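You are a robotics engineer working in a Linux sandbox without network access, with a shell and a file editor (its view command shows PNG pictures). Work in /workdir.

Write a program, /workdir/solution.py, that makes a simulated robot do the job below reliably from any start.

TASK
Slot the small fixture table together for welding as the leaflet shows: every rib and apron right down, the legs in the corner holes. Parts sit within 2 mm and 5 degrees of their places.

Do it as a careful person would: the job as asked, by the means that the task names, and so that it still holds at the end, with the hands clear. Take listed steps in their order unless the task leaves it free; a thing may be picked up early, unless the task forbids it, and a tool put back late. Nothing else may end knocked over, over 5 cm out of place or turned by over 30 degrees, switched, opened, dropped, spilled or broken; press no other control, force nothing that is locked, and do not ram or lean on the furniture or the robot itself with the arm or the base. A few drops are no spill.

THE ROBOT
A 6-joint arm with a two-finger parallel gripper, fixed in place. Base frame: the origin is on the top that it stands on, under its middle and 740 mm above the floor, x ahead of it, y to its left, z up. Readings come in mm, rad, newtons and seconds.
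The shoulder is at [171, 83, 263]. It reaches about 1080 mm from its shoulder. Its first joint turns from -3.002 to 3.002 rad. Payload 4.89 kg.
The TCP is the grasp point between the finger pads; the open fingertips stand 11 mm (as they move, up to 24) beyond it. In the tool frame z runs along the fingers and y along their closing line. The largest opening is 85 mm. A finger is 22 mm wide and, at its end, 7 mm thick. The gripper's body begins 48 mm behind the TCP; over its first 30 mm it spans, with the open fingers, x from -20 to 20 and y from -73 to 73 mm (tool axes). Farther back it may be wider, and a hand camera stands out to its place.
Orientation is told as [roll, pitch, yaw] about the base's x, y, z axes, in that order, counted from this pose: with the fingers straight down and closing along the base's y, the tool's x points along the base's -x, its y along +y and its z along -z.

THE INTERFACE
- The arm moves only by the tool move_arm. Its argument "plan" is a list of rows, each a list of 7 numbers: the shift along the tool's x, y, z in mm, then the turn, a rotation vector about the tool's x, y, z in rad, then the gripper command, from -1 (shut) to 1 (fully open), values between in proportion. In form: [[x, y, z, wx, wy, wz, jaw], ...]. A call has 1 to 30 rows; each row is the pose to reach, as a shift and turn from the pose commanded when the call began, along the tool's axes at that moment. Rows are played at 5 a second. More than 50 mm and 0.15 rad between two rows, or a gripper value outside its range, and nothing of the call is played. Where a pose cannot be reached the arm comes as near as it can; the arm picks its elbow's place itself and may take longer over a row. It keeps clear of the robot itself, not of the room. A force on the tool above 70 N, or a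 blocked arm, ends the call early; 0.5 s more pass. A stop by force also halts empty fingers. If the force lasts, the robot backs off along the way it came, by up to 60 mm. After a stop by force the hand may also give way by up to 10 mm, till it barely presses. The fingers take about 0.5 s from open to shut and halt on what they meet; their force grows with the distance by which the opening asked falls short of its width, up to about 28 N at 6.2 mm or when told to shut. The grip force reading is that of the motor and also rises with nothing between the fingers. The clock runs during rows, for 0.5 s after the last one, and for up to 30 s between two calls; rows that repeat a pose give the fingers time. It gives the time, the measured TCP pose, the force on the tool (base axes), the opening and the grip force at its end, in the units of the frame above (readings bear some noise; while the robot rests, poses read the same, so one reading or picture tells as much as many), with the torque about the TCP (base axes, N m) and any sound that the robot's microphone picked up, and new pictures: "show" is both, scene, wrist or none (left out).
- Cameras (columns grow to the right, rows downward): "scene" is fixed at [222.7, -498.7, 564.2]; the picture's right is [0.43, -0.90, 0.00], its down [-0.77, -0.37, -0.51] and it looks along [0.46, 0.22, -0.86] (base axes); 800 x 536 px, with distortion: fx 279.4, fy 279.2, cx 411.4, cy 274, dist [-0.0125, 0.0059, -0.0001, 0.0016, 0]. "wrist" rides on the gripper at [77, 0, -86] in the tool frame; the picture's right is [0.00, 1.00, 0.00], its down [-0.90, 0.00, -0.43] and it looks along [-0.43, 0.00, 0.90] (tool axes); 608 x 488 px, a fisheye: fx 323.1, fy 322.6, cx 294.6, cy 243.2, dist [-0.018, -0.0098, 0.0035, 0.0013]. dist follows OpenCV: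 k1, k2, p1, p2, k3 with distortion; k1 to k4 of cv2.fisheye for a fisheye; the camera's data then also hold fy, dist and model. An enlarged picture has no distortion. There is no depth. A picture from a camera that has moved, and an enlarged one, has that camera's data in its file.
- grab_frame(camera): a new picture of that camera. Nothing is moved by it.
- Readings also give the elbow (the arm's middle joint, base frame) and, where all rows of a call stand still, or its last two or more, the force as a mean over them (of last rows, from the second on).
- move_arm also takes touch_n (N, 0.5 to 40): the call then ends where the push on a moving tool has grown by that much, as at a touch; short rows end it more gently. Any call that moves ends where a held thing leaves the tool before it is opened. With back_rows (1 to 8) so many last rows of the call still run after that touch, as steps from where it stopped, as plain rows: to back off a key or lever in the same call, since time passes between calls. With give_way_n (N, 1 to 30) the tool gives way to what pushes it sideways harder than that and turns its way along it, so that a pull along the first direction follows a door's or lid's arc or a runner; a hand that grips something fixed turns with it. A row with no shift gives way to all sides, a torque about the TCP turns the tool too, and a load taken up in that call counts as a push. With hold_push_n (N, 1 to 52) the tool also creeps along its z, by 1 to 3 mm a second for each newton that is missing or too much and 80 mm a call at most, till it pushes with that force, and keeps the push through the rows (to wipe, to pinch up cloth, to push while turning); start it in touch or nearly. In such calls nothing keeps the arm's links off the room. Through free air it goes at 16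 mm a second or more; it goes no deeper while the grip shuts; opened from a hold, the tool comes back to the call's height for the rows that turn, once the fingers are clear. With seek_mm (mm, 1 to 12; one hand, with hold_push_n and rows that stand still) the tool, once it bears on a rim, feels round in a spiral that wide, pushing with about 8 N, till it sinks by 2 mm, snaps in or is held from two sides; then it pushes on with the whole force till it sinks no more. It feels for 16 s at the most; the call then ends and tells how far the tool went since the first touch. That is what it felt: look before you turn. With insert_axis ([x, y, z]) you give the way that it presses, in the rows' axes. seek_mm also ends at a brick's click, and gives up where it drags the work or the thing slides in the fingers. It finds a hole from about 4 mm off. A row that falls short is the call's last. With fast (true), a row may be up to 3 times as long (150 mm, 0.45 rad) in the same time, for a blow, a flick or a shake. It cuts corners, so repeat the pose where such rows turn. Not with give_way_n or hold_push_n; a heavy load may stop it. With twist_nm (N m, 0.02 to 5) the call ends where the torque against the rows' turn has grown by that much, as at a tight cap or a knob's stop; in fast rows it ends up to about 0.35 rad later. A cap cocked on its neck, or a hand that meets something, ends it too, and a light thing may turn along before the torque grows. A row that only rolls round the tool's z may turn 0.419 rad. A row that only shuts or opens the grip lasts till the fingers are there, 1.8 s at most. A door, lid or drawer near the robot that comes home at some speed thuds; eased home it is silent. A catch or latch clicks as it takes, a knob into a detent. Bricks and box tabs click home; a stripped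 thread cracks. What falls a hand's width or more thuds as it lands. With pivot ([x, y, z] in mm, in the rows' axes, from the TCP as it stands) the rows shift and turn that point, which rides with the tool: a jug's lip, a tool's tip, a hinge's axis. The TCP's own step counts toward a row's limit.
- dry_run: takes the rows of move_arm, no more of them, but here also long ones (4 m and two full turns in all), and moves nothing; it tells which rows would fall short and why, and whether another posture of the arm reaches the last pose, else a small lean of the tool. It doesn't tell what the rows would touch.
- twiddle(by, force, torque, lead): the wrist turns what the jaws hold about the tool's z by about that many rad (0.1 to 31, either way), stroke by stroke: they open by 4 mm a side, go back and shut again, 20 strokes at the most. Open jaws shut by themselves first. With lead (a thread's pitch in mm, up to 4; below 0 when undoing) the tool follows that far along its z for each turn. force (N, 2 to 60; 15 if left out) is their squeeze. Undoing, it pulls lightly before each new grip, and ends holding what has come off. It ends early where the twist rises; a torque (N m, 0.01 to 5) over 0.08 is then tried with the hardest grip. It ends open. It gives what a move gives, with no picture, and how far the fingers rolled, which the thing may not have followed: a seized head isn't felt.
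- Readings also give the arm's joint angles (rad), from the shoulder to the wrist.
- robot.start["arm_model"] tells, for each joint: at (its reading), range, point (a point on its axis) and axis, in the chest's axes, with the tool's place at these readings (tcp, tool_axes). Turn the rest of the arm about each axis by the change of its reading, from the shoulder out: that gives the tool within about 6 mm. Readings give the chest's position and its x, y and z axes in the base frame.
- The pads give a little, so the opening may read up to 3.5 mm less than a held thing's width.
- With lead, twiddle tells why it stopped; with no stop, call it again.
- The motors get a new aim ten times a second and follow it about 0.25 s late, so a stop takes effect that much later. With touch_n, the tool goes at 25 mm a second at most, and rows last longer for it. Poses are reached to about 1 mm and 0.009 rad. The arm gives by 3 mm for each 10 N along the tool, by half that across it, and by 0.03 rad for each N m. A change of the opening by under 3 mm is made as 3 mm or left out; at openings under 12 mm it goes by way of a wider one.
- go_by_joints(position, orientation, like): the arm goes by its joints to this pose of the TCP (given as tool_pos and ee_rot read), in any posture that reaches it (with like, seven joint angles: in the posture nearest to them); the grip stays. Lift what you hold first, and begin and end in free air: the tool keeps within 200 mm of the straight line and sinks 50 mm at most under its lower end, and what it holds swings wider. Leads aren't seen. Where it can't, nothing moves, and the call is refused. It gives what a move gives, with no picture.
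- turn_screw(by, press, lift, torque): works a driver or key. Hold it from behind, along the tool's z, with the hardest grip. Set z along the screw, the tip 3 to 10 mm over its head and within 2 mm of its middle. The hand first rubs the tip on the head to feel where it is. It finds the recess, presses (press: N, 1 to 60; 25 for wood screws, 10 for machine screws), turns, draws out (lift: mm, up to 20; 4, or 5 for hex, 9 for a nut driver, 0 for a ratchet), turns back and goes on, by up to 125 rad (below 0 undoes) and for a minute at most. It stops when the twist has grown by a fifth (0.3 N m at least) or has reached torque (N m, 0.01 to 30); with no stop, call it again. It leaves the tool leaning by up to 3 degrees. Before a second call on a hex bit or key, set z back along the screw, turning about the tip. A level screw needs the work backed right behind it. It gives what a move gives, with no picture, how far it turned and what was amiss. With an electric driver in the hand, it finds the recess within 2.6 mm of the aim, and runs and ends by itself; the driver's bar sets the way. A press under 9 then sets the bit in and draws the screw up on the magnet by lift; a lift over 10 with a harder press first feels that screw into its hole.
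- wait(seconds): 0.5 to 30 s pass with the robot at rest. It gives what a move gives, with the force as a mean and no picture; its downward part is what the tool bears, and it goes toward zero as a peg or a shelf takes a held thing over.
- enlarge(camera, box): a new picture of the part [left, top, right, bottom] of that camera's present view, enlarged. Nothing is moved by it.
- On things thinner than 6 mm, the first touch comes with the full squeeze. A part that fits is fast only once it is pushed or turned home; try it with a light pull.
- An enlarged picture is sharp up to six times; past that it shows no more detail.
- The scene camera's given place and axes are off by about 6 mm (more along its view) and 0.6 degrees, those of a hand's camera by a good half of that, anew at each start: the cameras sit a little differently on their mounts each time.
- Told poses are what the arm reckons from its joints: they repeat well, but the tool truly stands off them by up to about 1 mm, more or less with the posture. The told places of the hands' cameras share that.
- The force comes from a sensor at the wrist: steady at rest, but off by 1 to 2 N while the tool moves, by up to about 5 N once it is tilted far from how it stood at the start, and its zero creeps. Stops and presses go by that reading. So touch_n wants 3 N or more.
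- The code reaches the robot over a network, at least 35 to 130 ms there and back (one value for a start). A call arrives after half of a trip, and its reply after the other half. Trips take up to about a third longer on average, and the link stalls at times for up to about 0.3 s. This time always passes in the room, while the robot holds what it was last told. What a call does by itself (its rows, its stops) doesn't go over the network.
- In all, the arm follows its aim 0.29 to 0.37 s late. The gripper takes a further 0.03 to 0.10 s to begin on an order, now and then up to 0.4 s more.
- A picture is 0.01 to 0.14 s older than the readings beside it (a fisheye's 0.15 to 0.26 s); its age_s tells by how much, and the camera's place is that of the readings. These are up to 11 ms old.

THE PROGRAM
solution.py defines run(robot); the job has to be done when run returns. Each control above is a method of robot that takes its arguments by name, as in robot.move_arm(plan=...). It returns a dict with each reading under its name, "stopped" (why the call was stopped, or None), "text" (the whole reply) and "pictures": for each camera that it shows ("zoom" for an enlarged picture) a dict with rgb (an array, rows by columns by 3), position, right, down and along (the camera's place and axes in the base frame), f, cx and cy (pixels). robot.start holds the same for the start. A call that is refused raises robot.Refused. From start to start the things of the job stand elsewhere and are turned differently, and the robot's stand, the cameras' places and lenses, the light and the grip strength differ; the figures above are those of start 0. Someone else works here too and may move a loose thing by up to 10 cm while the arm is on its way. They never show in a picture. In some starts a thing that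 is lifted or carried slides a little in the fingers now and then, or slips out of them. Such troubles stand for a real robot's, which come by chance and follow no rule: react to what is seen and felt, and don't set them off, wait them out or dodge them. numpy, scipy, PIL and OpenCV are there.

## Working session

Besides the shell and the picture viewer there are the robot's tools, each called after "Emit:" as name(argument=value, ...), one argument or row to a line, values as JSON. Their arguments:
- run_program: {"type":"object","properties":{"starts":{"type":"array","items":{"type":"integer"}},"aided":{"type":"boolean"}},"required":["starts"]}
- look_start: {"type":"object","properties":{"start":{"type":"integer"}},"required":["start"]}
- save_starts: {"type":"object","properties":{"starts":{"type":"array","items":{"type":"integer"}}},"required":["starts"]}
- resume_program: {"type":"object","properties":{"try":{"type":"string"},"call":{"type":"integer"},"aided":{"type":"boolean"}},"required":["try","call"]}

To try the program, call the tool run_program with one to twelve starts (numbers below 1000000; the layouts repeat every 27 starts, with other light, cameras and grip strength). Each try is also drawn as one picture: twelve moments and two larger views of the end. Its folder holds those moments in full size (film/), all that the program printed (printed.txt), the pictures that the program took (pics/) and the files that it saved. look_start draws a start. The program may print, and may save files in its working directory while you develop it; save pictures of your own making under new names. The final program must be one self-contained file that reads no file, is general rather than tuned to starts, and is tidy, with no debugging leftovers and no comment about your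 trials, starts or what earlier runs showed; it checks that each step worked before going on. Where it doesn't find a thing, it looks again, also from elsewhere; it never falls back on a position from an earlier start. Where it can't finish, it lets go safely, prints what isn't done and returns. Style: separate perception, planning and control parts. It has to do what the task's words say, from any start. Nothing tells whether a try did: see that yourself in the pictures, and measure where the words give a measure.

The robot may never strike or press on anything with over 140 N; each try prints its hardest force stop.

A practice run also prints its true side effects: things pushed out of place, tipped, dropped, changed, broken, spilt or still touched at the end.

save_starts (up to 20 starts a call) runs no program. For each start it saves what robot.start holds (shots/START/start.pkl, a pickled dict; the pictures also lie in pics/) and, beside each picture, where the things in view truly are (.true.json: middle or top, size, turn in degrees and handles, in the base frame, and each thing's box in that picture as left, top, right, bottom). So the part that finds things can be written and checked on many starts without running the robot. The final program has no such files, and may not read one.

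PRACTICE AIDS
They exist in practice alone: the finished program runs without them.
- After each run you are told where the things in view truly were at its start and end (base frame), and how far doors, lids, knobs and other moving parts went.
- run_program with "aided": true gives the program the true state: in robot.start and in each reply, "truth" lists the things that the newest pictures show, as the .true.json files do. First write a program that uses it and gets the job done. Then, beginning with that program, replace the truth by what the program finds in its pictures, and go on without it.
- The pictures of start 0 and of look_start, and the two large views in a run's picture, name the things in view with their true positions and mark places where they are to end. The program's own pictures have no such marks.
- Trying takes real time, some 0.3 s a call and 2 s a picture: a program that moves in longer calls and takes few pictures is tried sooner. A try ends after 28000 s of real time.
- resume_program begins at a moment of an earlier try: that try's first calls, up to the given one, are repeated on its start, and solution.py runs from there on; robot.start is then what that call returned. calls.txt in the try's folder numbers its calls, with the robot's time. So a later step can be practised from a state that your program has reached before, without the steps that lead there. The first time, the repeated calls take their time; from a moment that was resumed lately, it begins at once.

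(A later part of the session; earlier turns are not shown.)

```bash
cd /workdir; wc -l src/*.py; cat src/60_reach.py
```

```text
   203 src/10_head.py
   168 src/20_view.py
   111 src/30_plate.py
   178 src/40_part.py
    90 src/45_stray.py
   270 src/50_leg.py
   223 src/55_bench.py
   211 src/60_reach.py
   320 src/65_grasp.py
   130 src/70_arm.py
   291 src/75_scout.py
   394 src/80_job.py
  2589 total
# ======================================================================================
# Planning: what the arm reaches and what the hand keeps clear of
# ======================================================================================

TRAVEL_MARGIN = 16.0
BODY_RADIUS = 278.0  # the wrist keeps this far from the first joint's axis
HAND_RADIUS = 220.0  # and the hand this far
MAST_BEARING = -1.8  # turned farther than this, the arm meets the robot's mast


def pivoted(pose, pivot, twist):
    return Pose(pivot + turn(twist) @ (pose.position - pivot), turn(twist) @ pose.axes)


class Reach:
    """Closed-form kinematics of the arm, in the posture with the elbow up."""

    def __init__(self, start):
        model, chest = start["arm_model"], np.array(start["chest position"], float)
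        points, axes = np.array(model["point"]) + chest, np.array(model["axis"])
        in_plane = points - np.outer(points @ axes[1], axes[1])
        self.shoulder = np.array([*points[0, :2], points[1, 2]])
        self.upper_arm, self.forearm = np.linalg.norm(in_plane[[3, 4]] - in_plane[[1, 3]], axis=1)
        self.side_offset = (points[5] - self.shoulder) @ axes[1]
        self.wrist_length = abs((points[6] - points[5]) @ axes[5])
        self.hand_length = (np.array(model["tcp"]) + chest - points[5]) @ axes[6]

    def wrist(self, position, pointing):
        """The wrist's last joint centre, the axis that leads to it, and the arm's sideways axis."""
        centre = position - self.hand_length * pointing
        x, y, _ = np.moveaxis(centre - self.shoulder, -1, 0)
        bearing = np.arctan2(y, x) - np.arcsin(self.side_offset / np.maximum(np.hypot(x, y), self.side_offset))
        side = np.stack([-np.sin(bearing), np.cos(bearing), 0 * bearing], -1)
        return centre, unit(np.cross(pointing, side)), side

    def bearing(self, place):
        return np.arctan2(*(place - self.shoulder)[1::-1])

    def radius(self, place):
        return np.linalg.norm((place - self.shoulder)[..., :2], axis=-1)

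    def roll(self, pose):
        """The angle of the last joint."""
        link = self.wrist(pose.position, pose.axes[..., 2])[1]
        return np.arctan2((pose.axes[..., 1] * link).sum(-1), -(pose.axes[..., 0] * link).sum(-1))

    def rolled(self, position, pointing, roll):
        link = self.wrist(position, pointing)[1]
        x = -np.cos(roll)[..., None] * link - np.sin(roll)[..., None] * np.cross(pointing, link)
        return Pose(position, axes_of(x, pointing))

    def allows(self, pose, spare=6.0):
        centre, link, side = self.wrist(pose.position, pose.axes[..., 2])
        stretch = np.linalg.norm(centre - self.wrist_length * link - self.side_offset * side - self.shoulder, axis=-1)
        sideways = np.abs((pose.axes[..., 2] * side).sum(-1))
        return ((stretch < self.upper_arm + self.forearm - spare) & (stretch > 170 + spare)
                & (self.radius(centre) > BODY_RADIUS + spare) & (self.radius(pose.position) > HAND_RADIUS + spare)
                & (np.arctan2(-side[..., 0], side[..., 1]) > MAST_BEARING)
                & (sideways < 0.93 - spare / 200) & (np.abs(self.roll(pose)) < 3.0 - spare / 60))

    def arm_balls(self, pose):
        """Centres of balls of ARM_RADIUS that cover the wrist and the forearm."""
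        centre, link, side = self.wrist(pose.position, pose.axes[..., 2])
        second = centre - self.wrist_length * link
        first = second - self.side_offset * side
        stretch = np.linalg.norm(first - self.shoulder, axis=-1, keepdims=True)
        outward = (first - self.shoulder) / stretch
        out = (stretch ** 2 + self.upper_arm ** 2 - self.forearm ** 2) / (2 * stretch)
        up = np.sqrt(np.maximum(self.upper_arm ** 2 - out ** 2, 0))
        elbow = self.shoulder + out * outward + up * np.cross(outward, side)
        forearm = [first + share * (elbow - first) for share in np.linspace(0, 1, 10)]
        return np.stack([centre, second, *(first + share * self.side_offset * side for share in (0.35, 0.7, -0.15)),
                         *forearm], -2)

    def swung(self, pose, angle):
        """This pose, swung about the first joint's axis."""
        return pivoted(pose, self.shoulder, angle * UP)

    def way_from_mast(self, pose):
        """Poses that tip the hand up by the wrist alone and then swing the arm clear of the mast, if need be."""
        centre, link, side = self.wrist(pose.position, pose.axes[:, 2])
        swing, tip = MAST_BEARING + 0.2 - np.arctan2(-side[0], side[1]), 0.75 - tilt_of(-pose.axes[:, 2])
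        shares = (0.25, 0.5, 0.75, 1) if swing > 0.05 else ()
        tipped = [pivoted(pose, centre - self.wrist_length * link, -share * tip * side) for share in shares]
        return tipped + [self.swung(tipped[-1], share * swing) for share in shares]

    def line(self, start, goal, shares):
        """Poses on the straight way between two poses that keeps the last joint within its range."""
        def blend(a, b):
            return a + np.multiply.outer(shares, b - a)

        return self.rolled(blend(start.position, goal.position), unit(blend(start.axes[:, 2], goal.axes[:, 2])),
                           blend(self.roll(start), self.roll(goal)))

    def arc(self, start, goal, count):
        """Poses between two poses by which the wrist swings round the first joint's axis."""
        ends = []
        for pose in (start, goal):
            centre = pose.position - self.hand_length * pose.axes[:, 2]
            unswung = np.array([centre - self.shoulder, pose.axes[:, 2]]) @ turn(self.bearing(centre) * UP)
            ends.append([self.bearing(centre), self.roll(pose), *unswung.ravel()])
        for bearing, roll, *unswung in np.linspace(*ends, count + 2)[1:-1]:
            centre, pointing = np.reshape(unswung, (2, 3)) @ turn(-bearing * UP)
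            yield self.rolled(self.shoulder + centre + self.hand_length * unit(pointing), unit(pointing), roll)


def leg_balls(leg):
    depths = np.linspace(LEG_RADIUS, LEG_LENGTH - LEG_RADIUS, 6)
    return np.column_stack([leg.carry(np.outer(depths, -UP)), np.full(6, LEG_RADIUS + 2)])


def part_balls(kind, pose):
    points = pose.carry(part_points(kind))
    return np.column_stack([points, np.full(len(points), THICKNESS / 2)])


def clearance(hands, balls, solids, reach=None):
    """The least distance from these balls of the tool frame (and the arm) to the solids, for each pose."""
    centres, radii = hands.carry(balls[:, :3]), balls[:, 3]
    if reach is not None:
        arm = reach.arm_balls(hands)
        centres = np.concatenate([centres, arm], -2)
        radii = np.concatenate([radii, np.full(arm.shape[-2], ARM_RADIUS)])
    tracks = centres.reshape(-1, len(radii), 3)
    low, high = tracks.min(0), tracks.max(0)
    spread = np.linalg.norm(high - low, axis=-1) / 2 + radii
    least = np.full(centres.shape[:-2], 50.0)
    for solid in solids:
        close = solid.distance((low + high) / 2) - spread < 50
        if close.any():
            least = np.minimum(least, (solid.distance(centres[..., close, :]) - radii[close]).min(-1))
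    return least


def raised(reach, pose, height):
    """This pose lifted to at least `height`, and leant outward as far as the arm then needs."""
    position = pose.position + max(height - pose.position[2], 0) * UP
    easy = 0.6 * heading(reach.bearing(position)) - 0.8 * UP
    leant = (reach.rolled(position, unit((1 - share) * pose.axes[:, 2] + share * easy), reach.roll(pose))
             for share in np.linspace(0, 1, 11))
    return next((lifted for lifted in leant if reach.allows(lifted, 2)), Pose(position, pose.axes))


def plan_travel(reach, start, goal, balls, solids):
    """The corners of the lowest level way from over start to over goal that passes clear of everything; or None."""
    best, most = None, -np.inf
    for height in np.arange(min(start.position[2], goal.position[2]), 400, 10.0):
        first, last = raised(reach, start, height), raised(reach, goal, height)
        for between in ((), reach.arc(first, last, 7)):
            corners = [first, *between, last]
            way = stations(reach, corners, 32)
            allowed = reach.allows(way, 1)
            if allowed[np.argmax(allowed):].all():
                room = clearance(way, balls, solids, reach).min()
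                if room > TRAVEL_MARGIN:
                    return corners
                if room > most + 1:
                    best, most = corners, room
                break
    return best


def stations(reach, corners, count):
    """About so many poses along the way through these corners."""
    shares = np.linspace(0, 1, count // (len(corners) - 1) + 1)[1:]
    lines = [reach.line(start, goal, shares) for start, goal in zip(corners, corners[1:])]
    return Pose(np.concatenate([[corners[0].position], *(line.position for line in lines)]),
                np.concatenate([[corners[0].axes], *(line.axes for line in lines)]))


def lowered(reach, corners, level, balls, solids):
    """The way through these corners, let down towards this level wherever there is room."""
    way = stations(reach, corners, 16)
    dips = np.arange(0, corners[0].position[2] - level + 1, 5.0)
    clear = [reach.allows(lower, 1) & (clearance(lower, balls, solids, reach) > TRAVEL_MARGIN)
             for lower in (way.shifted(-dip * UP) for dip in dips)]
    depths = dips[np.maximum(np.cumprod(clear, 0).sum(0) - 1, 0)]
    return way.shifted(-np.outer(ndimage.minimum_filter1d(depths, 3), UP))


def viewpoints(reach, solids, target, distance, yaws, leans):
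    """The reachable and clear hand poses, by these leans and then yaws, that have `target` mid-picture."""
    axes = np.array([hand_axes(yaw, lean) for lean in leans for yaw in yaws])
    hands = Pose(target - axes @ (CAMERA_PLACE + distance * CAMERA_SIGHT), axes)
    clear = clearance(hands, body_balls(FULL_GAP), solids, reach) > TRAVEL_MARGIN + 2
    return hands[clear & reach.allows(hands) & (reach.radius(hands.position) > HAND_RADIUS + 25)]


def in_sight(hand, points):
    """Which of these points the camera sees past the fingers."""
    rays = unit(hand.inverse().carry(points) - CAMERA_PLACE)
    return (rays[:, 0] > -0.55 * rays[:, 2]) & (rays @ CAMERA_SIGHT > 0.76)


def spread_viewpoints(reach, solids, target, distance, count, start):
    """Hand poses that look down on `target` from well-spread sides, in a handy order."""
    hands = viewpoints(reach, solids, target, distance, np.radians(np.arange(0, 360, 15)),
                       (0.1, -0.05, -0.2, -0.35, -0.5, 0.75, 0.9))
    if not len(hands.position):
        return []
    sights, rolls = hands.swing([CAMERA_SIGHT])[:, 0], reach.roll(hands)
    cost = (np.abs(tilt_of(-sights) - 0.42) + 0.3 * tilt_of(-hands.axes[..., 2])
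            + 0.06 * np.abs(rolls - reach.roll(start)))
    chosen = []
    for _ in range(count):
        apart = np.linalg.norm(sights[:, None] - sights[chosen], axis=-1).min(1, initial=0.62)
        chosen.append(int(np.argmin(cost - 2 * apart)))
    chosen.sort(key=lambda i: rolls[i], reverse=reach.roll(start) > rolls[chosen].mean())
    return [hands[i] for i in chosen]
```

```bash
cd /workdir; cat src/70_arm.py; cat dev/ed.py
```

```text
# ======================================================================================
# Control: the arm and the hand camera
# ======================================================================================

class Setback(Exception):
    """A step did not work out; the job looks afresh and tries again."""


class OutOfReach(Setback):
    """The arm cannot get to a pose, though it has touched nothing."""


class Arm:
    def __init__(self, robot):
        self.robot = robot
        self.reach = Reach(robot.start)
        self.mount = np.zeros(6)
        self.held_width = None
        self.stopped = False
        self._read(robot.start)
        self.aim = self.pose
        self.opening = min(self.gap, FULL_GAP)

    def _read(self, reply):
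        self.pose = Pose(np.array(reply["tool_pos"], float),
                         Rotation.from_euler("xyz", reply["ee_rot"]).as_matrix() @ HAND_DOWN)
        self.gap = float(reply["finger_gap"])

    def _is_at(self, pose, distance, angle):
        return (np.abs(self.pose.position - pose.position).max() < distance
                and np.abs(rotvec(self.pose.axes @ pose.axes.T)).max() < angle)

    def _plan(self, poses):
        jaw = float(np.clip(2 * self.opening / FULL_GAP - 1, -1, 1))
        steps = [self.aim.inverse() @ pose for pose in poses]
        return [[*map(float, step.position), *map(float, rotvec(step.axes)), jaw] for step in steps]

    def _play(self, poses, **options):
        """Plays the poses as rows; tells whether all of them ran."""
        for first in range(0, len(poses), 30):
            batch = poses[first:first + 30]
            try:
                reply = self.robot.move_arm(plan=self._plan(batch), **options)
            except self.robot.Refused as refusal:
                raise Setback(f"a move was refused: {refusal}") from refusal
            self._read(reply)
            self.stopped = bool(reply["stopped"])
            ran = not self.stopped and "out of reach" not in reply["text"]
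            self.aim = batch[-1] if ran and self._is_at(batch[-1], 6, 0.05) else self.pose
            if self.held_width and abs(self.gap - self.held_width) > 2.5:
                self.held_width = self.gap if self.gap > 1.5 else None
                raise Setback("the held thing slipped in or out of the fingers")
            if not ran:
                return False
        return True

    def _rows(self, start, goal, step):
        """Rows from start to goal, at most `step` apart, that begin and end gently."""
        for count in itertools.count(1):
            shares = np.arange(count + 1) / count
            line = self.reach.line(start, goal, shares - 0.09 * np.sin(2 * np.pi * shares))
            turns = rotvec(np.swapaxes(line.axes[:-1], 1, 2) @ line.axes[1:])
            if (np.linalg.norm(np.diff(line.position, axis=0), axis=1).max() <= step
                    and np.linalg.norm(turns, axis=1).max() <= 0.14):
                return [line[i] for i in range(1, count + 1)]

    def move(self, *goals, step=45.0):
        """Goes through these poses in free air and comes to rest at the last."""
        rows = [row for start, goal in zip((self.aim, *goals), goals) for row in self._rows(start, goal, step)]
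        if not self._play(rows + rows[-1:]):
            raise Setback("the arm was stopped") if self.stopped else OutOfReach("the arm fell short of a pose")

    def settle(self, goal, step=15.0):
        """Goes to a pose as exactly as the arm's smallest steps allow."""
        self.move(goal, step=step)
        if not self._is_at(goal, 0.8, 0.007):
            shift, twist = goal.position - self.pose.position, rotvec(goal.axes @ self.pose.axes.T)
            self.move(Pose(goal.position + shift * (np.abs(shift) > 0.7),
                           turn(twist * (np.abs(twist) > 0.006)) @ goal.axes))
            self.aim = goal

    def feel(self, goal, force, step=5.0):
        """Goes slowly towards a pose; tells whether it touched something on the way."""
        return not self._play(self._rows(self.aim, goal, step), touch_n=force)

    def seek_down(self, force, width):
        """Pushes straight down with this force and feels round for the way in."""
        self._play([self.aim] * 4, hold_push_n=force, seek_mm=width, insert_axis=list(map(float, -self.aim.axes[2])))
        self.aim = self.pose

    def open(self, gap):
        self.held_width = None
        self.opening = gap
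        self._play([self.aim] * 3)

    def grip(self, widths):
        """Shuts the fingers on a thing of one of these widths."""
        gap, self.opening = self.opening, 0.0
        self._play([self.aim] * 4)
        if self.gap < 1.5 or not any(-3.6 < self.gap - width < 2.5 for width in widths):
            self.open(gap)
            raise Setback("the fingers did not close on the thing")
        self.held_width = self.gap

    def travel(self, goal, solids, gap=None, load=None, low=False):
        """Goes to a pose over all these solids, with the `load` balls in hand or else to arrive with this gap."""
        if gap is not None and gap < self.opening:
            self.opening = gap
        balls = np.concatenate([body_balls(round(self.gap)), body_balls(self.opening) if load is None else load])
        way = plan_travel(self.reach, self.aim, goal, balls, solids)
        if way is None:
            raise OutOfReach("there is no way for the arm to go")
        if low:
            way = lowered(self.reach, way, min(self.aim.position[2], goal.position[2]), balls, solids)
        self.move(*way, goal, step=45.0 if load is None else 30.0)
        if gap is not None and gap > self.opening:
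            self.open(gap)

    def look_at_scene(self):
        return View(self.robot.grab_frame(camera="scene")["pictures"]["scene"])

    def look(self, box=None):
        """A new picture of the hand camera, enlarged if a box is given."""
        reply = self.robot.enlarge(camera="wrist", box=list(box)) if box else self.robot.grab_frame(camera="wrist")
        view = View(reply["pictures"]["zoom" if box else "wrist"], self.mount)
        balls = hand_balls(self.gap)
        view.hide(self.pose.carry(balls[:, :3]), balls[:, 3] + 1.5)
        return view


def edit(path,*pairs):
    s=open('/workdir/src/'+path).read()
    for a,b in zip(pairs[::2],pairs[1::2]):
        if isinstance(a,tuple):
            i=s.index(a[0]); j=s.index(a[1],i+1) if a[1] else len(s); s=s[:i]+b+s[j:]
        else:
            assert s.count(a)==1,(s.count(a),a); s=s.replace(a,b)
    open('/workdir/src/'+path,'w').write(s)
```

```bash
cd /workdir; cat src/80_job.py
```

```text
# ======================================================================================
# Control: the job
# ======================================================================================

MOST_TRIES = 20  # for one place on the plate, steps on the way included
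MOST_SETBACKS = 8  # in a row
SLIDE_ROOM = 20.0  # what a held thing may have slid down before it is looked at


class Job:
    def __init__(self, robot):
        self.arm = Arm(robot)
        self.reach = self.arm.reach
        self.scout = Scout(self.arm)
        self.shaken = False  # something may have struck the work since it was last checked
        self.setbacks = 0  # in a row
        self.chance = np.random.default_rng(0)

    def whim(self):
        """A random cost that grows with the setbacks, so that a plan that fails is not simply repeated."""
        return self.chance.uniform(0, 0.4 * max(self.setbacks - 1, 0))

    @property
    def bench(self):
        return self.scout.bench

    def open_steps(self):
        """What is still to be put in, in the leaflet's order: (kind, place), with no kind for a leg."""
        steps = [(kind, place) for kind in LEAFLET_ORDER for place in kind.places]
        steps += [(None, hole) for hole in CORNER_HOLES]
        done = {**self.bench.seated, **self.bench.set_legs} if self.bench else {}
        return [step for step in steps if step[1] not in done]

    def carry_out(self):
        if not any(self.attempt(self.scout.get_bearings) for _ in range(2)):
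            return
        tries = collections.Counter()
        while steps := self.open_steps():
            tries[len(steps)] += 1
            if tries[len(steps)] > MOST_TRIES or self.setbacks >= MOST_SETBACKS:
                return
            self.attempt(self.advance)

    def attempt(self, action):
        try:
            action()
            self.setbacks = 0
            return True
        except (Setback, ValueError) as setback:  # a fit with nothing to go on raises the latter
            print(f"Setback: {setback}.")
            self.shaken = True
            self.setbacks += 1
            self.let_go()
            return False

    def let_go(self):
        """Sets down what the hand holds, if anything, and draws the hand back."""
        arm = self.arm
        if arm.opening == 0:
            self.scout.note(arm.pose.position)
        with contextlib.suppress(Setback):
            if arm.held_width:
                arm.feel(arm.aim.shifted(-arm.aim.position[2] * UP), 5)
        with contextlib.suppress(Setback):
            if arm.opening == 0:
                arm.open(min(arm.gap + 12, FULL_GAP))
            ways_out = (arm.aim.backed(APPROACH), arm.aim.shifted(APPROACH * UP), arm.aim.backed(APPROACH / 2))
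            arm.feel(next((hand for hand in ways_out if self.reach.allows(hand, 1)), arm.aim), 15)

    def advance(self):
        """Brings the record up to date and takes the next open step a stage further."""
        self.scout.glance_at_legs()
        self.scout.search_legs()
        self.scout.search_parts()
        if self.shaken:
            self.check_work()
        for kind, place in self.open_steps()[:1]:
            if clutter := self.bench.clutter():
                self.advance_part(clutter, kind, place)
            elif kind:
                parts = sorted((part for part in self.bench.parts if part.kind is kind), key=lambda part: part.racked)
                self.advance_part(parts, kind, place)
            else:
                self.advance_leg()
        if not self.open_steps():
            self.check_legs()

    def check_work(self):
        """Goes over all that has been put in; nothing is given up for lost while a stray part or a leg hides it."""
        cluttered = bool(self.bench.clutter())
        hidden = cluttered or any(self.bench.over_plate(middle_of(leg)) for leg in self.bench.all_legs())
        for place, part in list(self.bench.seated.items()):
            if not self.press_home(part) and not hidden:
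                self.unseat(place)
        self.check_legs()
        self.shaken = cluttered

    # ---- ribs and aprons ----

    def advance_part(self, parts, kind, place):
        """Puts one of these parts in this place for its kind, or brings one to where it can be taken for that."""
        actions = [lambda part: part.kind is kind and self.seat_part(part, place), self.lay_on_edge, self.shove_part]
        for action in reversed(actions) if self.setbacks in (3, 6) else actions:
            if any(map(action, parts)):
                return
        for part in parts:
            self.scout.forget_near(part)
        raise Setback("no part that is wanted lies where it can be grasped")

    def seat_part(self, part, place):
        """Takes a part straight to its place; tells whether there is a way to do so."""
        bench = self.bench
        solids = bench.solids(but=[part, *bench.legs])
        move = plan_seating(self.reach, part, bench.seat(part.kind, place), solids, self.whim)
        if move and not self.make_way(part, move):
            self.slot_in(part.kind, place, self.take_part(part, move.grip), move.target)
            if not self.press_home(bench.seated[place]):
                self.unseat(place)
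        return bool(move)

    def lay_on_edge(self, part):
        """Lays a stray part flat over the bench's edge, to be taken anew; tells whether there is a way to do so."""
        arm, bench = self.arm, self.bench
        edge = not part.racked and self.scout.find_edge(part)
        move = edge and plan_laying(self.reach, part, edge, bench.solids(but=[part, *bench.legs]), self.whim)
        if move and not self.make_way(part, move):
            held = self.take_part(part, move.grip)
            hand = move.target @ held.inverse()
            arm.travel(hand.shifted(30 * UP), bench.solids(), load=part_balls(part.kind, held))
            arm.feel(hand.shifted(-3 * UP), 4, step=2.5)
            self.release(move.grip.gap, move.grip.approach)
            self.scout.note(move.target.backed(BODY_HEIGHT / 2).position)
        return bool(move)

    def shove_part(self, part):
        """Slides a stray part a little aside; tells whether there is a way to do so."""
        shove = not part.racked and plan_part_shove(self.reach, part, self.bench.solids(but=[part]), self.whim)
        if shove:
            self.arm.travel(shove.hand.backed(APPROACH), self.bench.solids(), 0.0)
            self.scout.forget_near(part)
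            self.push(shove)
            self.shaken |= self.bench.over_plate(part.pose.position)
        return bool(shove)

    def make_way(self, part, move):
        """Puts a leg aside that is in the way of this move; tells whether there was one."""
        leg = leg_in_the_way(self.bench.legs, part, move)
        if fresh := leg and self.scout.reinspect_leg(leg):
            self.park(fresh)
        return bool(leg)

    def take_part(self, part, grip):
        """Grasps and lifts a part; returns its pose in the hand."""
        arm, pose = self.arm, part.pose
        arm.travel((pose @ grip.hand).backed(80 if part.racked else grip.approach), self.bench.solids(), grip.gap)
        self.scout.forget_near(part)
        if part.racked:
            pose, share = fit_racked_part([arm.look(AHEAD_BOX)], part.kind, pose)
            if share < 0.55:
                raise Setback(f"the {part.kind.name} has left its rack")
        if grip.width == THICKNESS:
            self.reach_for(pose @ grip.hand)
            arm.grip([THICKNESS])
            held = between_pads(arm.pose.inverse() @ pose)
        else:
            self.touch_down(pose @ grip.hand, max(fingertip(grip.width) - fingertip(grip.gap), 1.5))
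            arm.grip([BODY_HEIGHT, BODY_HEIGHT + TAB_HEIGHT])
            held = grip.hand.inverse().backed((grip.width - arm.gap) / 2)
        lifted = arm.aim.shifted(25 * UP)
        if arm.feel(lifted, 20) and arm.feel(lifted, 15):  # the first stop may only be the grip's own strain easing
            raise Setback(f"the {part.kind.name} is stuck")
        return held

    def touch_down(self, hand, retreat):
        """Brings the fingers to this pose, or to `retreat` short of what their tips meet there."""
        self.reach_for(hand.backed(4))
        if self.arm.feel(hand.backed(-retreat - 1.5), 3.5, step=1.5):
            self.arm.move(self.arm.aim.backed(retreat))

    def push(self, shove):
        """Lowers the shut fingers off the end of a lying thing and slides it along."""
        arm = self.arm
        self.touch_down(shove.hand, 1.5)
        start = arm.pose.position
        arm.feel(arm.aim.shifted(shove.shift + SHOVE_RUN_UP * unit(shove.shift)), 12)
        gone = np.linalg.norm(arm.pose.position - start)
        arm.move(arm.aim.shifted(-4 * unit(shove.shift)).backed(APPROACH), step=15)
        if gone < SHOVE_RUN_UP + 5:
            raise Setback("a stray thing does not slide")

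    def reach_for(self, hand):
        """Brings the open fingers along their length to this pose, stopping at a touch."""
        self.arm.settle(hand.backed(np.linalg.norm(hand.position - self.arm.aim.position)))
        if self.arm.feel(hand, 5) and np.linalg.norm(self.arm.pose.position - hand.position) > 3:
            raise Setback("a finger met something on the way to a grasp")

    def slot_in(self, kind, place, held, target):
        """Lowers the held part into its place and lets go of it."""
        arm, bench = self.arm, self.bench
        hanging = 4 + (TAB_HEIGHT if kind.lengthwise else BODY_HEIGHT)
        standing = 3.0 if kind.lengthwise else NOTCH_DEPTH - 1
        for _ in range(3):
            arm.travel((target @ held.inverse()).shifted((hanging + SLIDE_ROOM) * UP), bench.solids(),
                       load=part_balls(kind, held))
            view = arm.look(AHEAD_BOX)
            pose, share = fit_held_part(view, kind, arm.pose @ held)
            if share < 0.6:
                raise Setback(f"the {kind.name} is not in the hand as it was grasped")
            held = arm.pose.inverse() @ pose
            hand = target.shifted(plate_as_seen(view, bench.plate).centre - bench.plate.centre) @ held.inverse()
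            arm.settle(hand.shifted(hanging * UP))
            if self.lower(hand, 7, (2,)) < standing:
                break
        self.release(PART_GAP)
        bench.seated[place] = Part(kind, target)

    def set_down(self, hand, force):
        """Lowers the hand till what it holds touches down, at this pose or somewhat below it."""
        if not self.arm.feel(hand.shifted(-5 * UP), force, step=3):
            self.arm.feel(hand.shifted(-SLIDE_ROOM * UP), force, step=2.5)

    def lower(self, hand, force, seeks):
        """Lowers the hand to this pose, feeling this widely for the way in; returns how far above it the hand stays."""
        def height():
            return self.arm.pose.position[2] - hand.position[2]

        self.set_down(hand, force)
        for seek in seeks:
            before = np.inf
            while 1.5 < height() < before - 2:
                before = height()
                self.arm.seek_down(force + 4, seek)
        return height()

    def release(self, gap, back=APPROACH):
        self.arm.open(gap)
        self.arm.move(self.arm.aim.backed(back), step=15)

    def press_home(self, part):
        """Tells whether a part is right down in its place, after righting it and pressing on it if need be."""
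        ends = np.outer((-0.5, 0.5), [part.kind.length, 0, 0])
        may_lean = all(other.kind.lengthwise for other in self.bench.seated.values())
        forces = [15, 25, 35]
        while True:
            pose = self.scout.gauge(part)
            rises = (pose.carry(ends) - part.pose.carry(ends))[:, 2] if pose else np.full(2, np.inf)
            if rises.max() < SEATED_WITHIN and (rises.min() > -SEATED_WITHIN or not may_lean):
                return True
            if may_lean:
                may_lean = False
                self.right(part)
            elif not (pose and forces and self.press(part, pose.carry(0.74 * ends)[np.argmax(rises)], forces.pop(0))):
                return False

    def right(self, part):
        """Shuts the fingers on a seated part and so sets it upright."""
        if grip := plan_righting(self.reach, part, self.bench.solids(but=[part])):
            hand = part.pose @ grip.hand
            self.arm.travel(hand.backed(APPROACH + 10), self.bench.solids(), grip.gap)
            self.arm.settle(hand.backed(APPROACH + 10))
            if not self.arm.feel(hand, 5):
                self.arm.open(0.0)
            self.release(grip.gap)

    def press(self, part, point, force):
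        """Presses on this point of a part's top edge, if the hand gets there; tells whether it did."""
        if hand := plan_press(self.reach, part.pose, point, self.bench.solids(but=[part])):
            self.arm.travel(hand.shifted(35 * UP), self.bench.solids(), 0.0)
            self.arm.feel(hand.shifted((part.pose.position[2] - point[2] - force / 3) * UP), force, step=2.5)
            self.arm.move(hand.shifted(35 * UP), step=15)
        return bool(hand)

    def unseat(self, place):
        part = self.bench.seated.pop(place)
        self.scout.note(part.pose.position)
        raise Setback(f"a {part.kind.name} is not down in its place")

    # ---- legs ----

    def advance_leg(self):
        """Puts a leg in a hole, or brings one to where it can be taken for that."""
        bench = self.bench
        if not bench.legs:
            raise Setback("no leg was found")
        for known in legs_in_turn(bench):
            leg = self.scout.reinspect_leg(known)
            if not leg:
                raise Setback("a leg is no longer where it was")
            hole = choose_hole(bench, leg)
            socket = bench.socket(hole)
            if stands_in(leg, socket):
                bench.legs.remove(leg)
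            elif plan := plan_leg_move(self.reach, leg, socket, bench.solids(but=[leg])):
                self.set_leg(leg, *plan)
            else:
                continue
            bench.set_legs[hole] = socket
            self.check_leg(hole)
            return
        self.park(*bench.legs)

    def park(self, *legs):
        """Moves one of these legs to a free place, or else slides one out from beside what hems it in."""
        actions = [self.put_aside, self.shove_leg]
        for action in reversed(actions) if self.setbacks in (2, 4, 6) else actions:
            if any(map(action, legs)):
                return
        raise Setback("a leg cannot be grasped where it is")

    def put_aside(self, leg):
        """Takes a leg to a free place; tells whether there is a way to do so."""
        if plan := plan_parking(self.reach, self.bench, leg):
            grip, start, target = plan
            self.put_down_leg(self.take_leg(leg, grip, start), target)
            self.bench.legs.append(target)
            self.scout.reinspect_leg(target)
        return bool(plan)

    def shove_leg(self, leg):
        """Slides a lying leg lengthwise; tells whether there is a way to do so."""
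        if shove := plan_leg_shove(self.reach, leg, self.bench.solids(but=[leg]), self.whim):
            self.arm.travel(shove.hand.backed(APPROACH), self.bench.solids(), 0.0)
            self.bench.legs.remove(leg)
            self.scout.note(leg.position + shove.shift)
            self.push(shove)
        return bool(shove)

    def take_leg(self, leg, grip, start):
        """Grasps and lifts a leg, which lies at `start` as spun for the grip; returns its pose in the hand."""
        arm, hand = self.arm, start @ grip.hand
        arm.travel(hand.backed(APPROACH), self.bench.solids(), grip.gap)
        self.bench.legs.remove(leg)
        self.scout.note(leg.position)
        self.reach_for(hand)
        arm.grip([grip.width])
        arm.move(arm.aim.shifted(20 * UP), step=12)
        return grip.hand.inverse()

    def bring_leg(self, held, target, height):
        """Brings the held leg to this height over `target`; returns its pose in the hand as seen there."""
        arm = self.arm
        arm.travel((target @ held.inverse()).shifted((height + SLIDE_ROOM) * UP), self.bench.solids(),
                   load=leg_balls(held), low=True)
        held = fit_held_leg(arm.look(HELD_BOX), arm.pose, held)
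        arm.settle((target @ held.inverse()).shifted((height + SLIDE_ROOM / 2) * UP))
        return held

    def put_down_leg(self, held, target):
        held = self.bring_leg(held, target, 0)
        self.set_down(target @ held.inverse(), 4)
        self.release(LEG_RELEASE_GAP)

    def set_leg(self, leg, grip, start, socket):
        """Takes a leg to its hole; puts it back if it does not get down between the ribs."""
        held = self.take_leg(leg, grip, start)
        for _ in range(2):
            held = self.bring_leg(held, socket, BODY_HEIGHT + TAB_HEIGHT)
            if self.lower(socket @ held.inverse(), 6, (4, 9)) < BODY_HEIGHT / 2:
                self.release(LEG_RELEASE_GAP)
                return
        self.put_down_leg(held, start)
        self.bench.legs.append(leg)
        raise Setback("something is in the way of a leg")

    def check_leg(self, hole):
        socket = self.bench.set_legs.pop(hole)
        leg = self.scout.inspect_leg(socket)
        if leg and stands_in(leg, socket):
            self.bench.set_legs[hole] = socket
            return
        self.bench.legs += [leg] if leg else []
        self.scout.note(socket.position)
        raise Setback("a leg is not down in its hole")

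    def check_legs(self):
        """Looks at all legs that have been set, and more closely at any that seems amiss."""
        views = self.scout.look_round(self.bench.plate.at(0, 0, 60), 270, 2, WIDE_BOX) if self.bench.set_legs else []
        for hole, socket in list(self.bench.set_legs.items()):
            if not ((leg := fit_set_leg(views, socket)) and stands_in(leg, socket)):
                self.check_leg(hole)

    def finish(self):
        with contextlib.suppress(Setback):
            if self.arm.held_width:
                self.let_go()
            self.arm.move(raised(self.reach, self.arm.aim, 250))
        missing = [f"{kind.name if kind else 'leg'} at {place}" for kind, place in self.open_steps()]
        print("Not done: " + ", ".join(missing) + "." if missing else "The table is slotted together.")


def run(robot):
    job = Job(robot)
    job.carry_out()
    job.finish()
```

```bash
cd /workdir; ls runs | tail -20; cat runs/022_start231/printed.txt; sed -n 205,335p runs/022_start231/calls.txt | cut -c1-200
```

```text
021_start119
021_start121
021_start122
021_start123
021_start124
021_start125
022_start204
022_start221
022_start222
022_start225
022_start231
022_start234
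024_start204
024_start231
030_start1006
030_start1008
030_start1030
030_start1034
030_start1099
030_start204
Setback: the held thing slipped in or out of the fingers.
Setback: the fingers did not close on the thing.
Setback: the cross rib is not in the hand as it was grasped.
Setback: the arm fell short of a pose.
The table is slotted together.
205 573.1 s move_arm
206 576.6 s move_arm
207 579.2 s move_arm
208 581.0 s move_arm
209 583.4 s move_arm
210 589.2 s move_arm
211 593.8 s move_arm
212 595.8 s move_arm
213 597.8 s move_arm
214 603.2 s move_arm
215 604.8 s move_arm
216 605.0 s grab_frame
217 610.3 s move_arm
218 610.4 s enlarge
219 615.4 s move_arm
220 615.5 s enlarge
221 620.6 s move_arm
222 620.7 s enlarge
223 631.5 s move_arm
224 632.9 s move_arm
225 634.1 s move_arm
226 636.5 s move_arm
227 638.3 s move_arm
228 639.9 s move_arm
229 643.5 s move_arm
230 650.4 s move_arm
231 655.8 s move_arm
232 657.6 s move_arm
233 657.7 s grab_frame
234 663.0 s move_arm
235 663.1 s enlarge
236 668.1 s move_arm
237 668.3 s enlarge
238 673.3 s move_arm
239 673.4 s enlarge
240 680.6 s move_arm
241 680.8 s enlarge
242 685.2 s move_arm
243 685.3 s enlarge
244 690.3 s move_arm
245 690.4 s enlarge
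246 699.4 s move_arm
247 699.5 s enlarge
248 701.5 s move_arm
249 701.6 s enlarge
250 703.9 s move_arm
251 704.0 s enlarge
252 706.7 s move_arm
253 706.9 s enlarge
254 712.0 s move_arm
255 712.1 s enlarge
256 714.0 s move_arm
257 714.1 s enlarge
258 719.9 s move_arm
259 720.0 s enlarge
260 725.7 s move_arm
261 726.9 s move_arm
262 730.3 s move_arm
263 732.7 s move_arm
264 733.9 s move_arm
265 735.7 s move_arm
266 738.1 s move_arm
267 740.5 s move_arm
268 745.3 s move_arm
269 746.9 s move_arm
270 748.9 s move_arm
271 754.4 s move_arm
272 756.0 s move_arm
273 756.1 s grab_frame
274 761.4 s move_arm
275 761.5 s enlarge
276 766.5 s move_arm
277 766.7 s enlarge
278 771.7 s move_arm
279 771.8 s enlarge
280 782.7 s move_arm
281 784.1 s move_arm
282 785.3 s move_arm
283 787.7 s move_arm
284 789.5 s move_arm
285 791.9 s move_arm
286 798.8 s move_arm
287 801.4 s move_arm
288 801.5 s enlarge
289 804.8 s move_arm
290 806.4 s move_arm
291 810.0 s move_arm
292 816.8 s move_arm
293 819.4 s move_arm
294 821.2 s move_arm
295 821.4 s grab_frame
296 825.7 s move_arm
297 825.8 s enlarge
298 830.2 s move_arm
299 830.4 s enlarge
300 835.4 s move_arm
301 835.5 s enlarge
302 844.3 s move_arm
303 844.4 s enlarge
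304 846.3 s move_arm
305 846.5 s enlarge
306 848.8 s move_arm
307 848.9 s enlarge
308 851.6 s move_arm
309 851.8 s enlarge
310 856.9 s move_arm
311 857.0 s enlarge
312 858.9 s move_arm
313 859.1 s enlarge
314 864.6 s move_arm
315 865.8 s move_arm
316 867.0 s move_arm
317 870.6 s move_arm
318 872.5 s move_arm
319 874.9 s move_arm
320 876.5 s move_arm
321 876.6 s enlarge
322 878.2 s move_arm
323 884.0 s move_arm
324 885.6 s move_arm
325 887.6 s move_arm
326 892.6 s move_arm
327 894.4 s move_arm
328 894.5 s enlarge
329 900.3 s move_arm
330 900.4 s grab_frame
331 904.1 s move_arm
332 904.2 s enlarge
333 906.1 s move_arm
334 906.3 s enlarge
335 908.6 s move_arm
```

```bash
cd /workdir; ls runs/024_start231 runs/022_start231; grep -E "STOP|SETBACK|DROP" runs/024_start231/trace.txt | cut -c1-250 | head; ls runs/022_start231/pics | sed -n 1,400p | grep png | tr '\n' ' '; cat dev/main.py
```

```text
runs/022_start231:
calls.txt
film
film.png
pics
printed.txt
solution.py

runs/024_start231:
calls.txt
film
film.png
out.pkl
pics
printed.txt
solution.py
trace.txt
 150   387 STOP advance_part/seat_part/slot_in stopped in row 8: the held thing left the tool; the commanded pose is now the measured one
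 150   387 SETBACK the held thing slipped in or out of the fingers [ 279.1 -324.5  109.5]
 181   469 SETBACK a finger met something on the way to a grasp [ 282.7 -280.5   68.8]
 403  1053 SETBACK the arm fell short of a pose [ 428.5 -392.3   53.6]
 453  1170 SETBACK the fingers did not close on the thing [ 462.3 -427.    23.8]
000_scene.png 000_wrist.png 003_scene.png 005_wrist.png 009_wrist.png 012_wrist.png 014_wrist.png 017_wrist.png 019_wrist.png 023_zoom.png 026_zoom.png 029_zoom.png 032_zoom.png 034_zoom.png 037_zoom.png 040_zoom.png 043_zoom.png 046_zoom.png 049_zoom.png 051_zoom.png 054_zoom.png 056_zoom.png 059_zoom.png 063_wrist.png 066_zoom.png 073_zoom.png 082_zoom.png 084_wrist.png 087_zoom.png 095_zoom.png 104_zoom.png 106_wrist.png 108_zoom.png 117_zoom.png 127_zoom.png 130_wrist.png 132_zoom.png 140_zoom.png 151_zoom.png 153_wrist.png 156_zoom.png 165_zoom.png 174_zoom.png 176_wrist.png 179_zoom.png 193_wrist.png 195_zoom.png 197_zoom.png 199_zoom.png 202_zoom.png 204_zoom.png 206_zoom.png 208_zoom.png 210_zoom.png 212_zoom.png 215_zoom.png 217_zoom.png 219_zoom.png 226_zoom.png 237_zoom.png 239_wrist.png 242_zoom.png 256_wrist.png 258_zoom.png 261_zoom.png 263_zoom.png 275_wrist.png 277_zoom.png 279_zoom.png 281_zoom.png 283_zoom.png 286_zoom.png 288_zoom.png 290_zoom.png 292_zoom.png 294_zoom.png 296_zoom.png 298_zoom.png 300_zoom.png 302_zoom.png 317_wrist.png 319_zoom.png 322_zoom.png 324_zoom.png 333_zoom.png 341_wrist.png 343_zoom.png 345_zoom.png 347_zoom.png 349_zoom.png 351_zoom.png 353_zoom.png 355_zoom.png 358_zoom.png 360_zoom.png 368_zoom.png 375_zoom.png 377_wrist.png 380_zoom.png 382_zoom.png 384_zoom.png 386_zoom.png 388_zoom.png 390_zoom.png 392_zoom.png 394_zoom.png 401_zoom.png 410_zoom.png 412_wrist.png 415_zoom.png 423_zoom.png 431_zoom.png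 433_wrist.png 435_zoom.png 437_zoom.png 446_zoom.png 454_zoom.png 456_zoom.png 458_wrist.png 460_zoom.png 462_zoom.png 471_zoom.png 479_zoom.png 481_zoom.png 483_zoom.png 485_zoom.png 487_zoom.png 489_zoom.png 491_zoom.png 493_zoom.png 495_zoom.png 498_zoom.png 508_zoom.png 516_zoom.png 518_zoom.png 520_wrist.png 522_zoom.png 525_zoom.png 527_zoom.png 529_zoom.png 536_zoom.png 545_zoom.png 547_zoom.png 549_zoom.png 551_zoom.png 553_zoom.png 555_zoom.png 567_zoom.png 569_zoom.png 572_zoom.png 574_zoom.png 576_zoom.png 579_zoom.png 581_zoom.png 583_zoom.png 585_zoom.png 587_zoom.png 589_zoom.png 591_zoom.png 594_zoom.png 597_zoom.png 599_zoom.png 601_zoom.png 604_zoom.png 606_zoom.png 608_zoom.png 615_zoom.png 624_zoom.png 626_zoom.png 628_zoom.png 630_zoom.png 
# ---- development harness ----
import pickle, traceback, time, sys
np.set_printoptions(precision=2, suppress=True, linewidth=200)
TR = open('trace.txt', 'w')
def stack():
    f, names = sys._getframe(2), []
    while f:
        if isinstance(f.f_locals.get('self'), (Job, Scout)) and f.f_code.co_name[0] != '<': names.append(f.f_code.co_name)
        f = f.f_back
    return '/'.join(n for n in names[::-1] if n not in ('carry_out', 'attempt', 'advance'))
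class Rec:
    def __init__(s, robot): s.r = robot; s.start = robot.start; s.Refused = robot.Refused; s.log = []; s.last = robot.start; s.extra = {}; s.hook = None
    def __getattr__(s, name):
        def call(**kw):
            tag = stack()
            if s.hook: kw = s.hook(name, kw, tag) or kw
            r = getattr(s.r, name)(**kw)
            if 'tool_pos' in r: s.last = r
            e = {k: v for k, v in r.items() if k != 'pictures'}
            e['pictures'] = {k: {**p, 'rgb': cv2.imencode('.png', np.asarray(p['rgb']))[1]} for k, p in (r.get('pictures') or {}).items()}
            e.update(call=name, kw=kw, tag=tag, n=len(s.log) + 1, reading={k: v for k, v in s.last.items() if k not in ('pictures', 'truth', 'arm_model')})
            s.log.append(e)
            if r.get('stopped') and 'touch_n' not in kw and 'seek_mm' not in kw: say('STOP', tag, r['stopped'])
            if 'seek_mm' in kw: say('SEEK', tag, r['stopped'])
            return r
        return call
    def save(s): pickle.dump({'log': s.log, 'arm_model': s.start.get('arm_model'), **s.extra}, open('out.pkl', 'wb'))
def say(*a): print('%4d %5.0f' % (len(REC.log), REC.last['time_s']), *a, file=TR, flush=True)
def short(x):
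    if isinstance(x, Pose): return 'P%s' % np.round(x.position, 1)
    if isinstance(x, float): return '%.2f' % x
    if isinstance(x, Move): return 'Move(cost %.2f w%.0f %s)' % (x.grip.cost, x.grip.width, short(x.target))
    if isinstance(x, Shove): return 'Shove(%s %s)' % (short(x.hand), x.shift)
    if isinstance(x, Grip): return 'Grip(%s z%s)' % (short(x.hand), x.hand.axes[:, 2])
    if isinstance(x, (tuple, list)): return '(' + ', '.join(map(short, x)) + ')'
    return str(x)[:70]
def traced(owner, name, fmt=lambda a, r: short(r)):
    f = owner[name] if isinstance(owner, dict) else getattr(owner, name)
    def g(*a, **k):
        t0 = time.process_time(); r = f(*a, **k); say(name, fmt(a, r), '[%.1fs]' % (time.process_time() - t0)); return r
    owner.__setitem__(name, g) if isinstance(owner, dict) else setattr(owner, name, g)
def delta(a, b):
    d = a.inverse() @ b; return 'd%s r%s' % (d.position, (rotvec(d.axes) * 1000).round())
G = globals()
for n in ('calibrate', 'find_stray_part', 'plan_seating', 'plan_laying', 'plan_leg_shove', 'plan_parking', 'choose_edge', 'fit_bench_edge', 'plan_press', 'plan_part_shove'): traced(G, n)
for n in ('fit_held_part', 'fit_seated_part', 'fit_racked_part'): traced(G, n, lambda a, r: '%s %s %.2f' % (a[1].name, delta(a[2], r[0]), r[1]))
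traced(G, 'fit_held_leg', lambda a, r: short(r.position - a[2].position))
traced(G, 'surest_leg', lambda a, r: '%s -> %s %s' % (short(a[1]), short(r), r and r.axes[:, 2]))
traced(G, "surest_among_ribs", lambda a, r: "%d %s %s" % (len(a[1]), short(r), r and r.axes[:, 2]))
traced(G, 'fit_set_leg', lambda a, r: short(r and r.position - a[1].position))
_fl = find_legs
def find_legs(*a):
    r = _fl(*a)
    if len(a) < 3: say('find_legs', short(r))
    return r
traced(Job, 'lower'); traced(G, 'find_leaflet', lambda a, r: short([x.pose for x in r]))
_let_go = Job.let_go
def let_go(self): say('SETBACK', sys.exc_info()[1], self.arm.pose.position); _let_go(self)
Job.let_go = let_go
def run(robot):
    global REC
    REC = Rec(robot); job = Job(REC)
    if 'make_hook' in G: REC.hook = make_hook(job)
    try:
        job.carry_out(); job.finish()
    except Exception: traceback.print_exc(limit=-4, file=sys.stdout)
    REC.extra.update(mount=job.arm.mount, plate=job.bench and (job.bench.plate.centre, job.bench.plate.yaw)); REC.save(); say('END')
```

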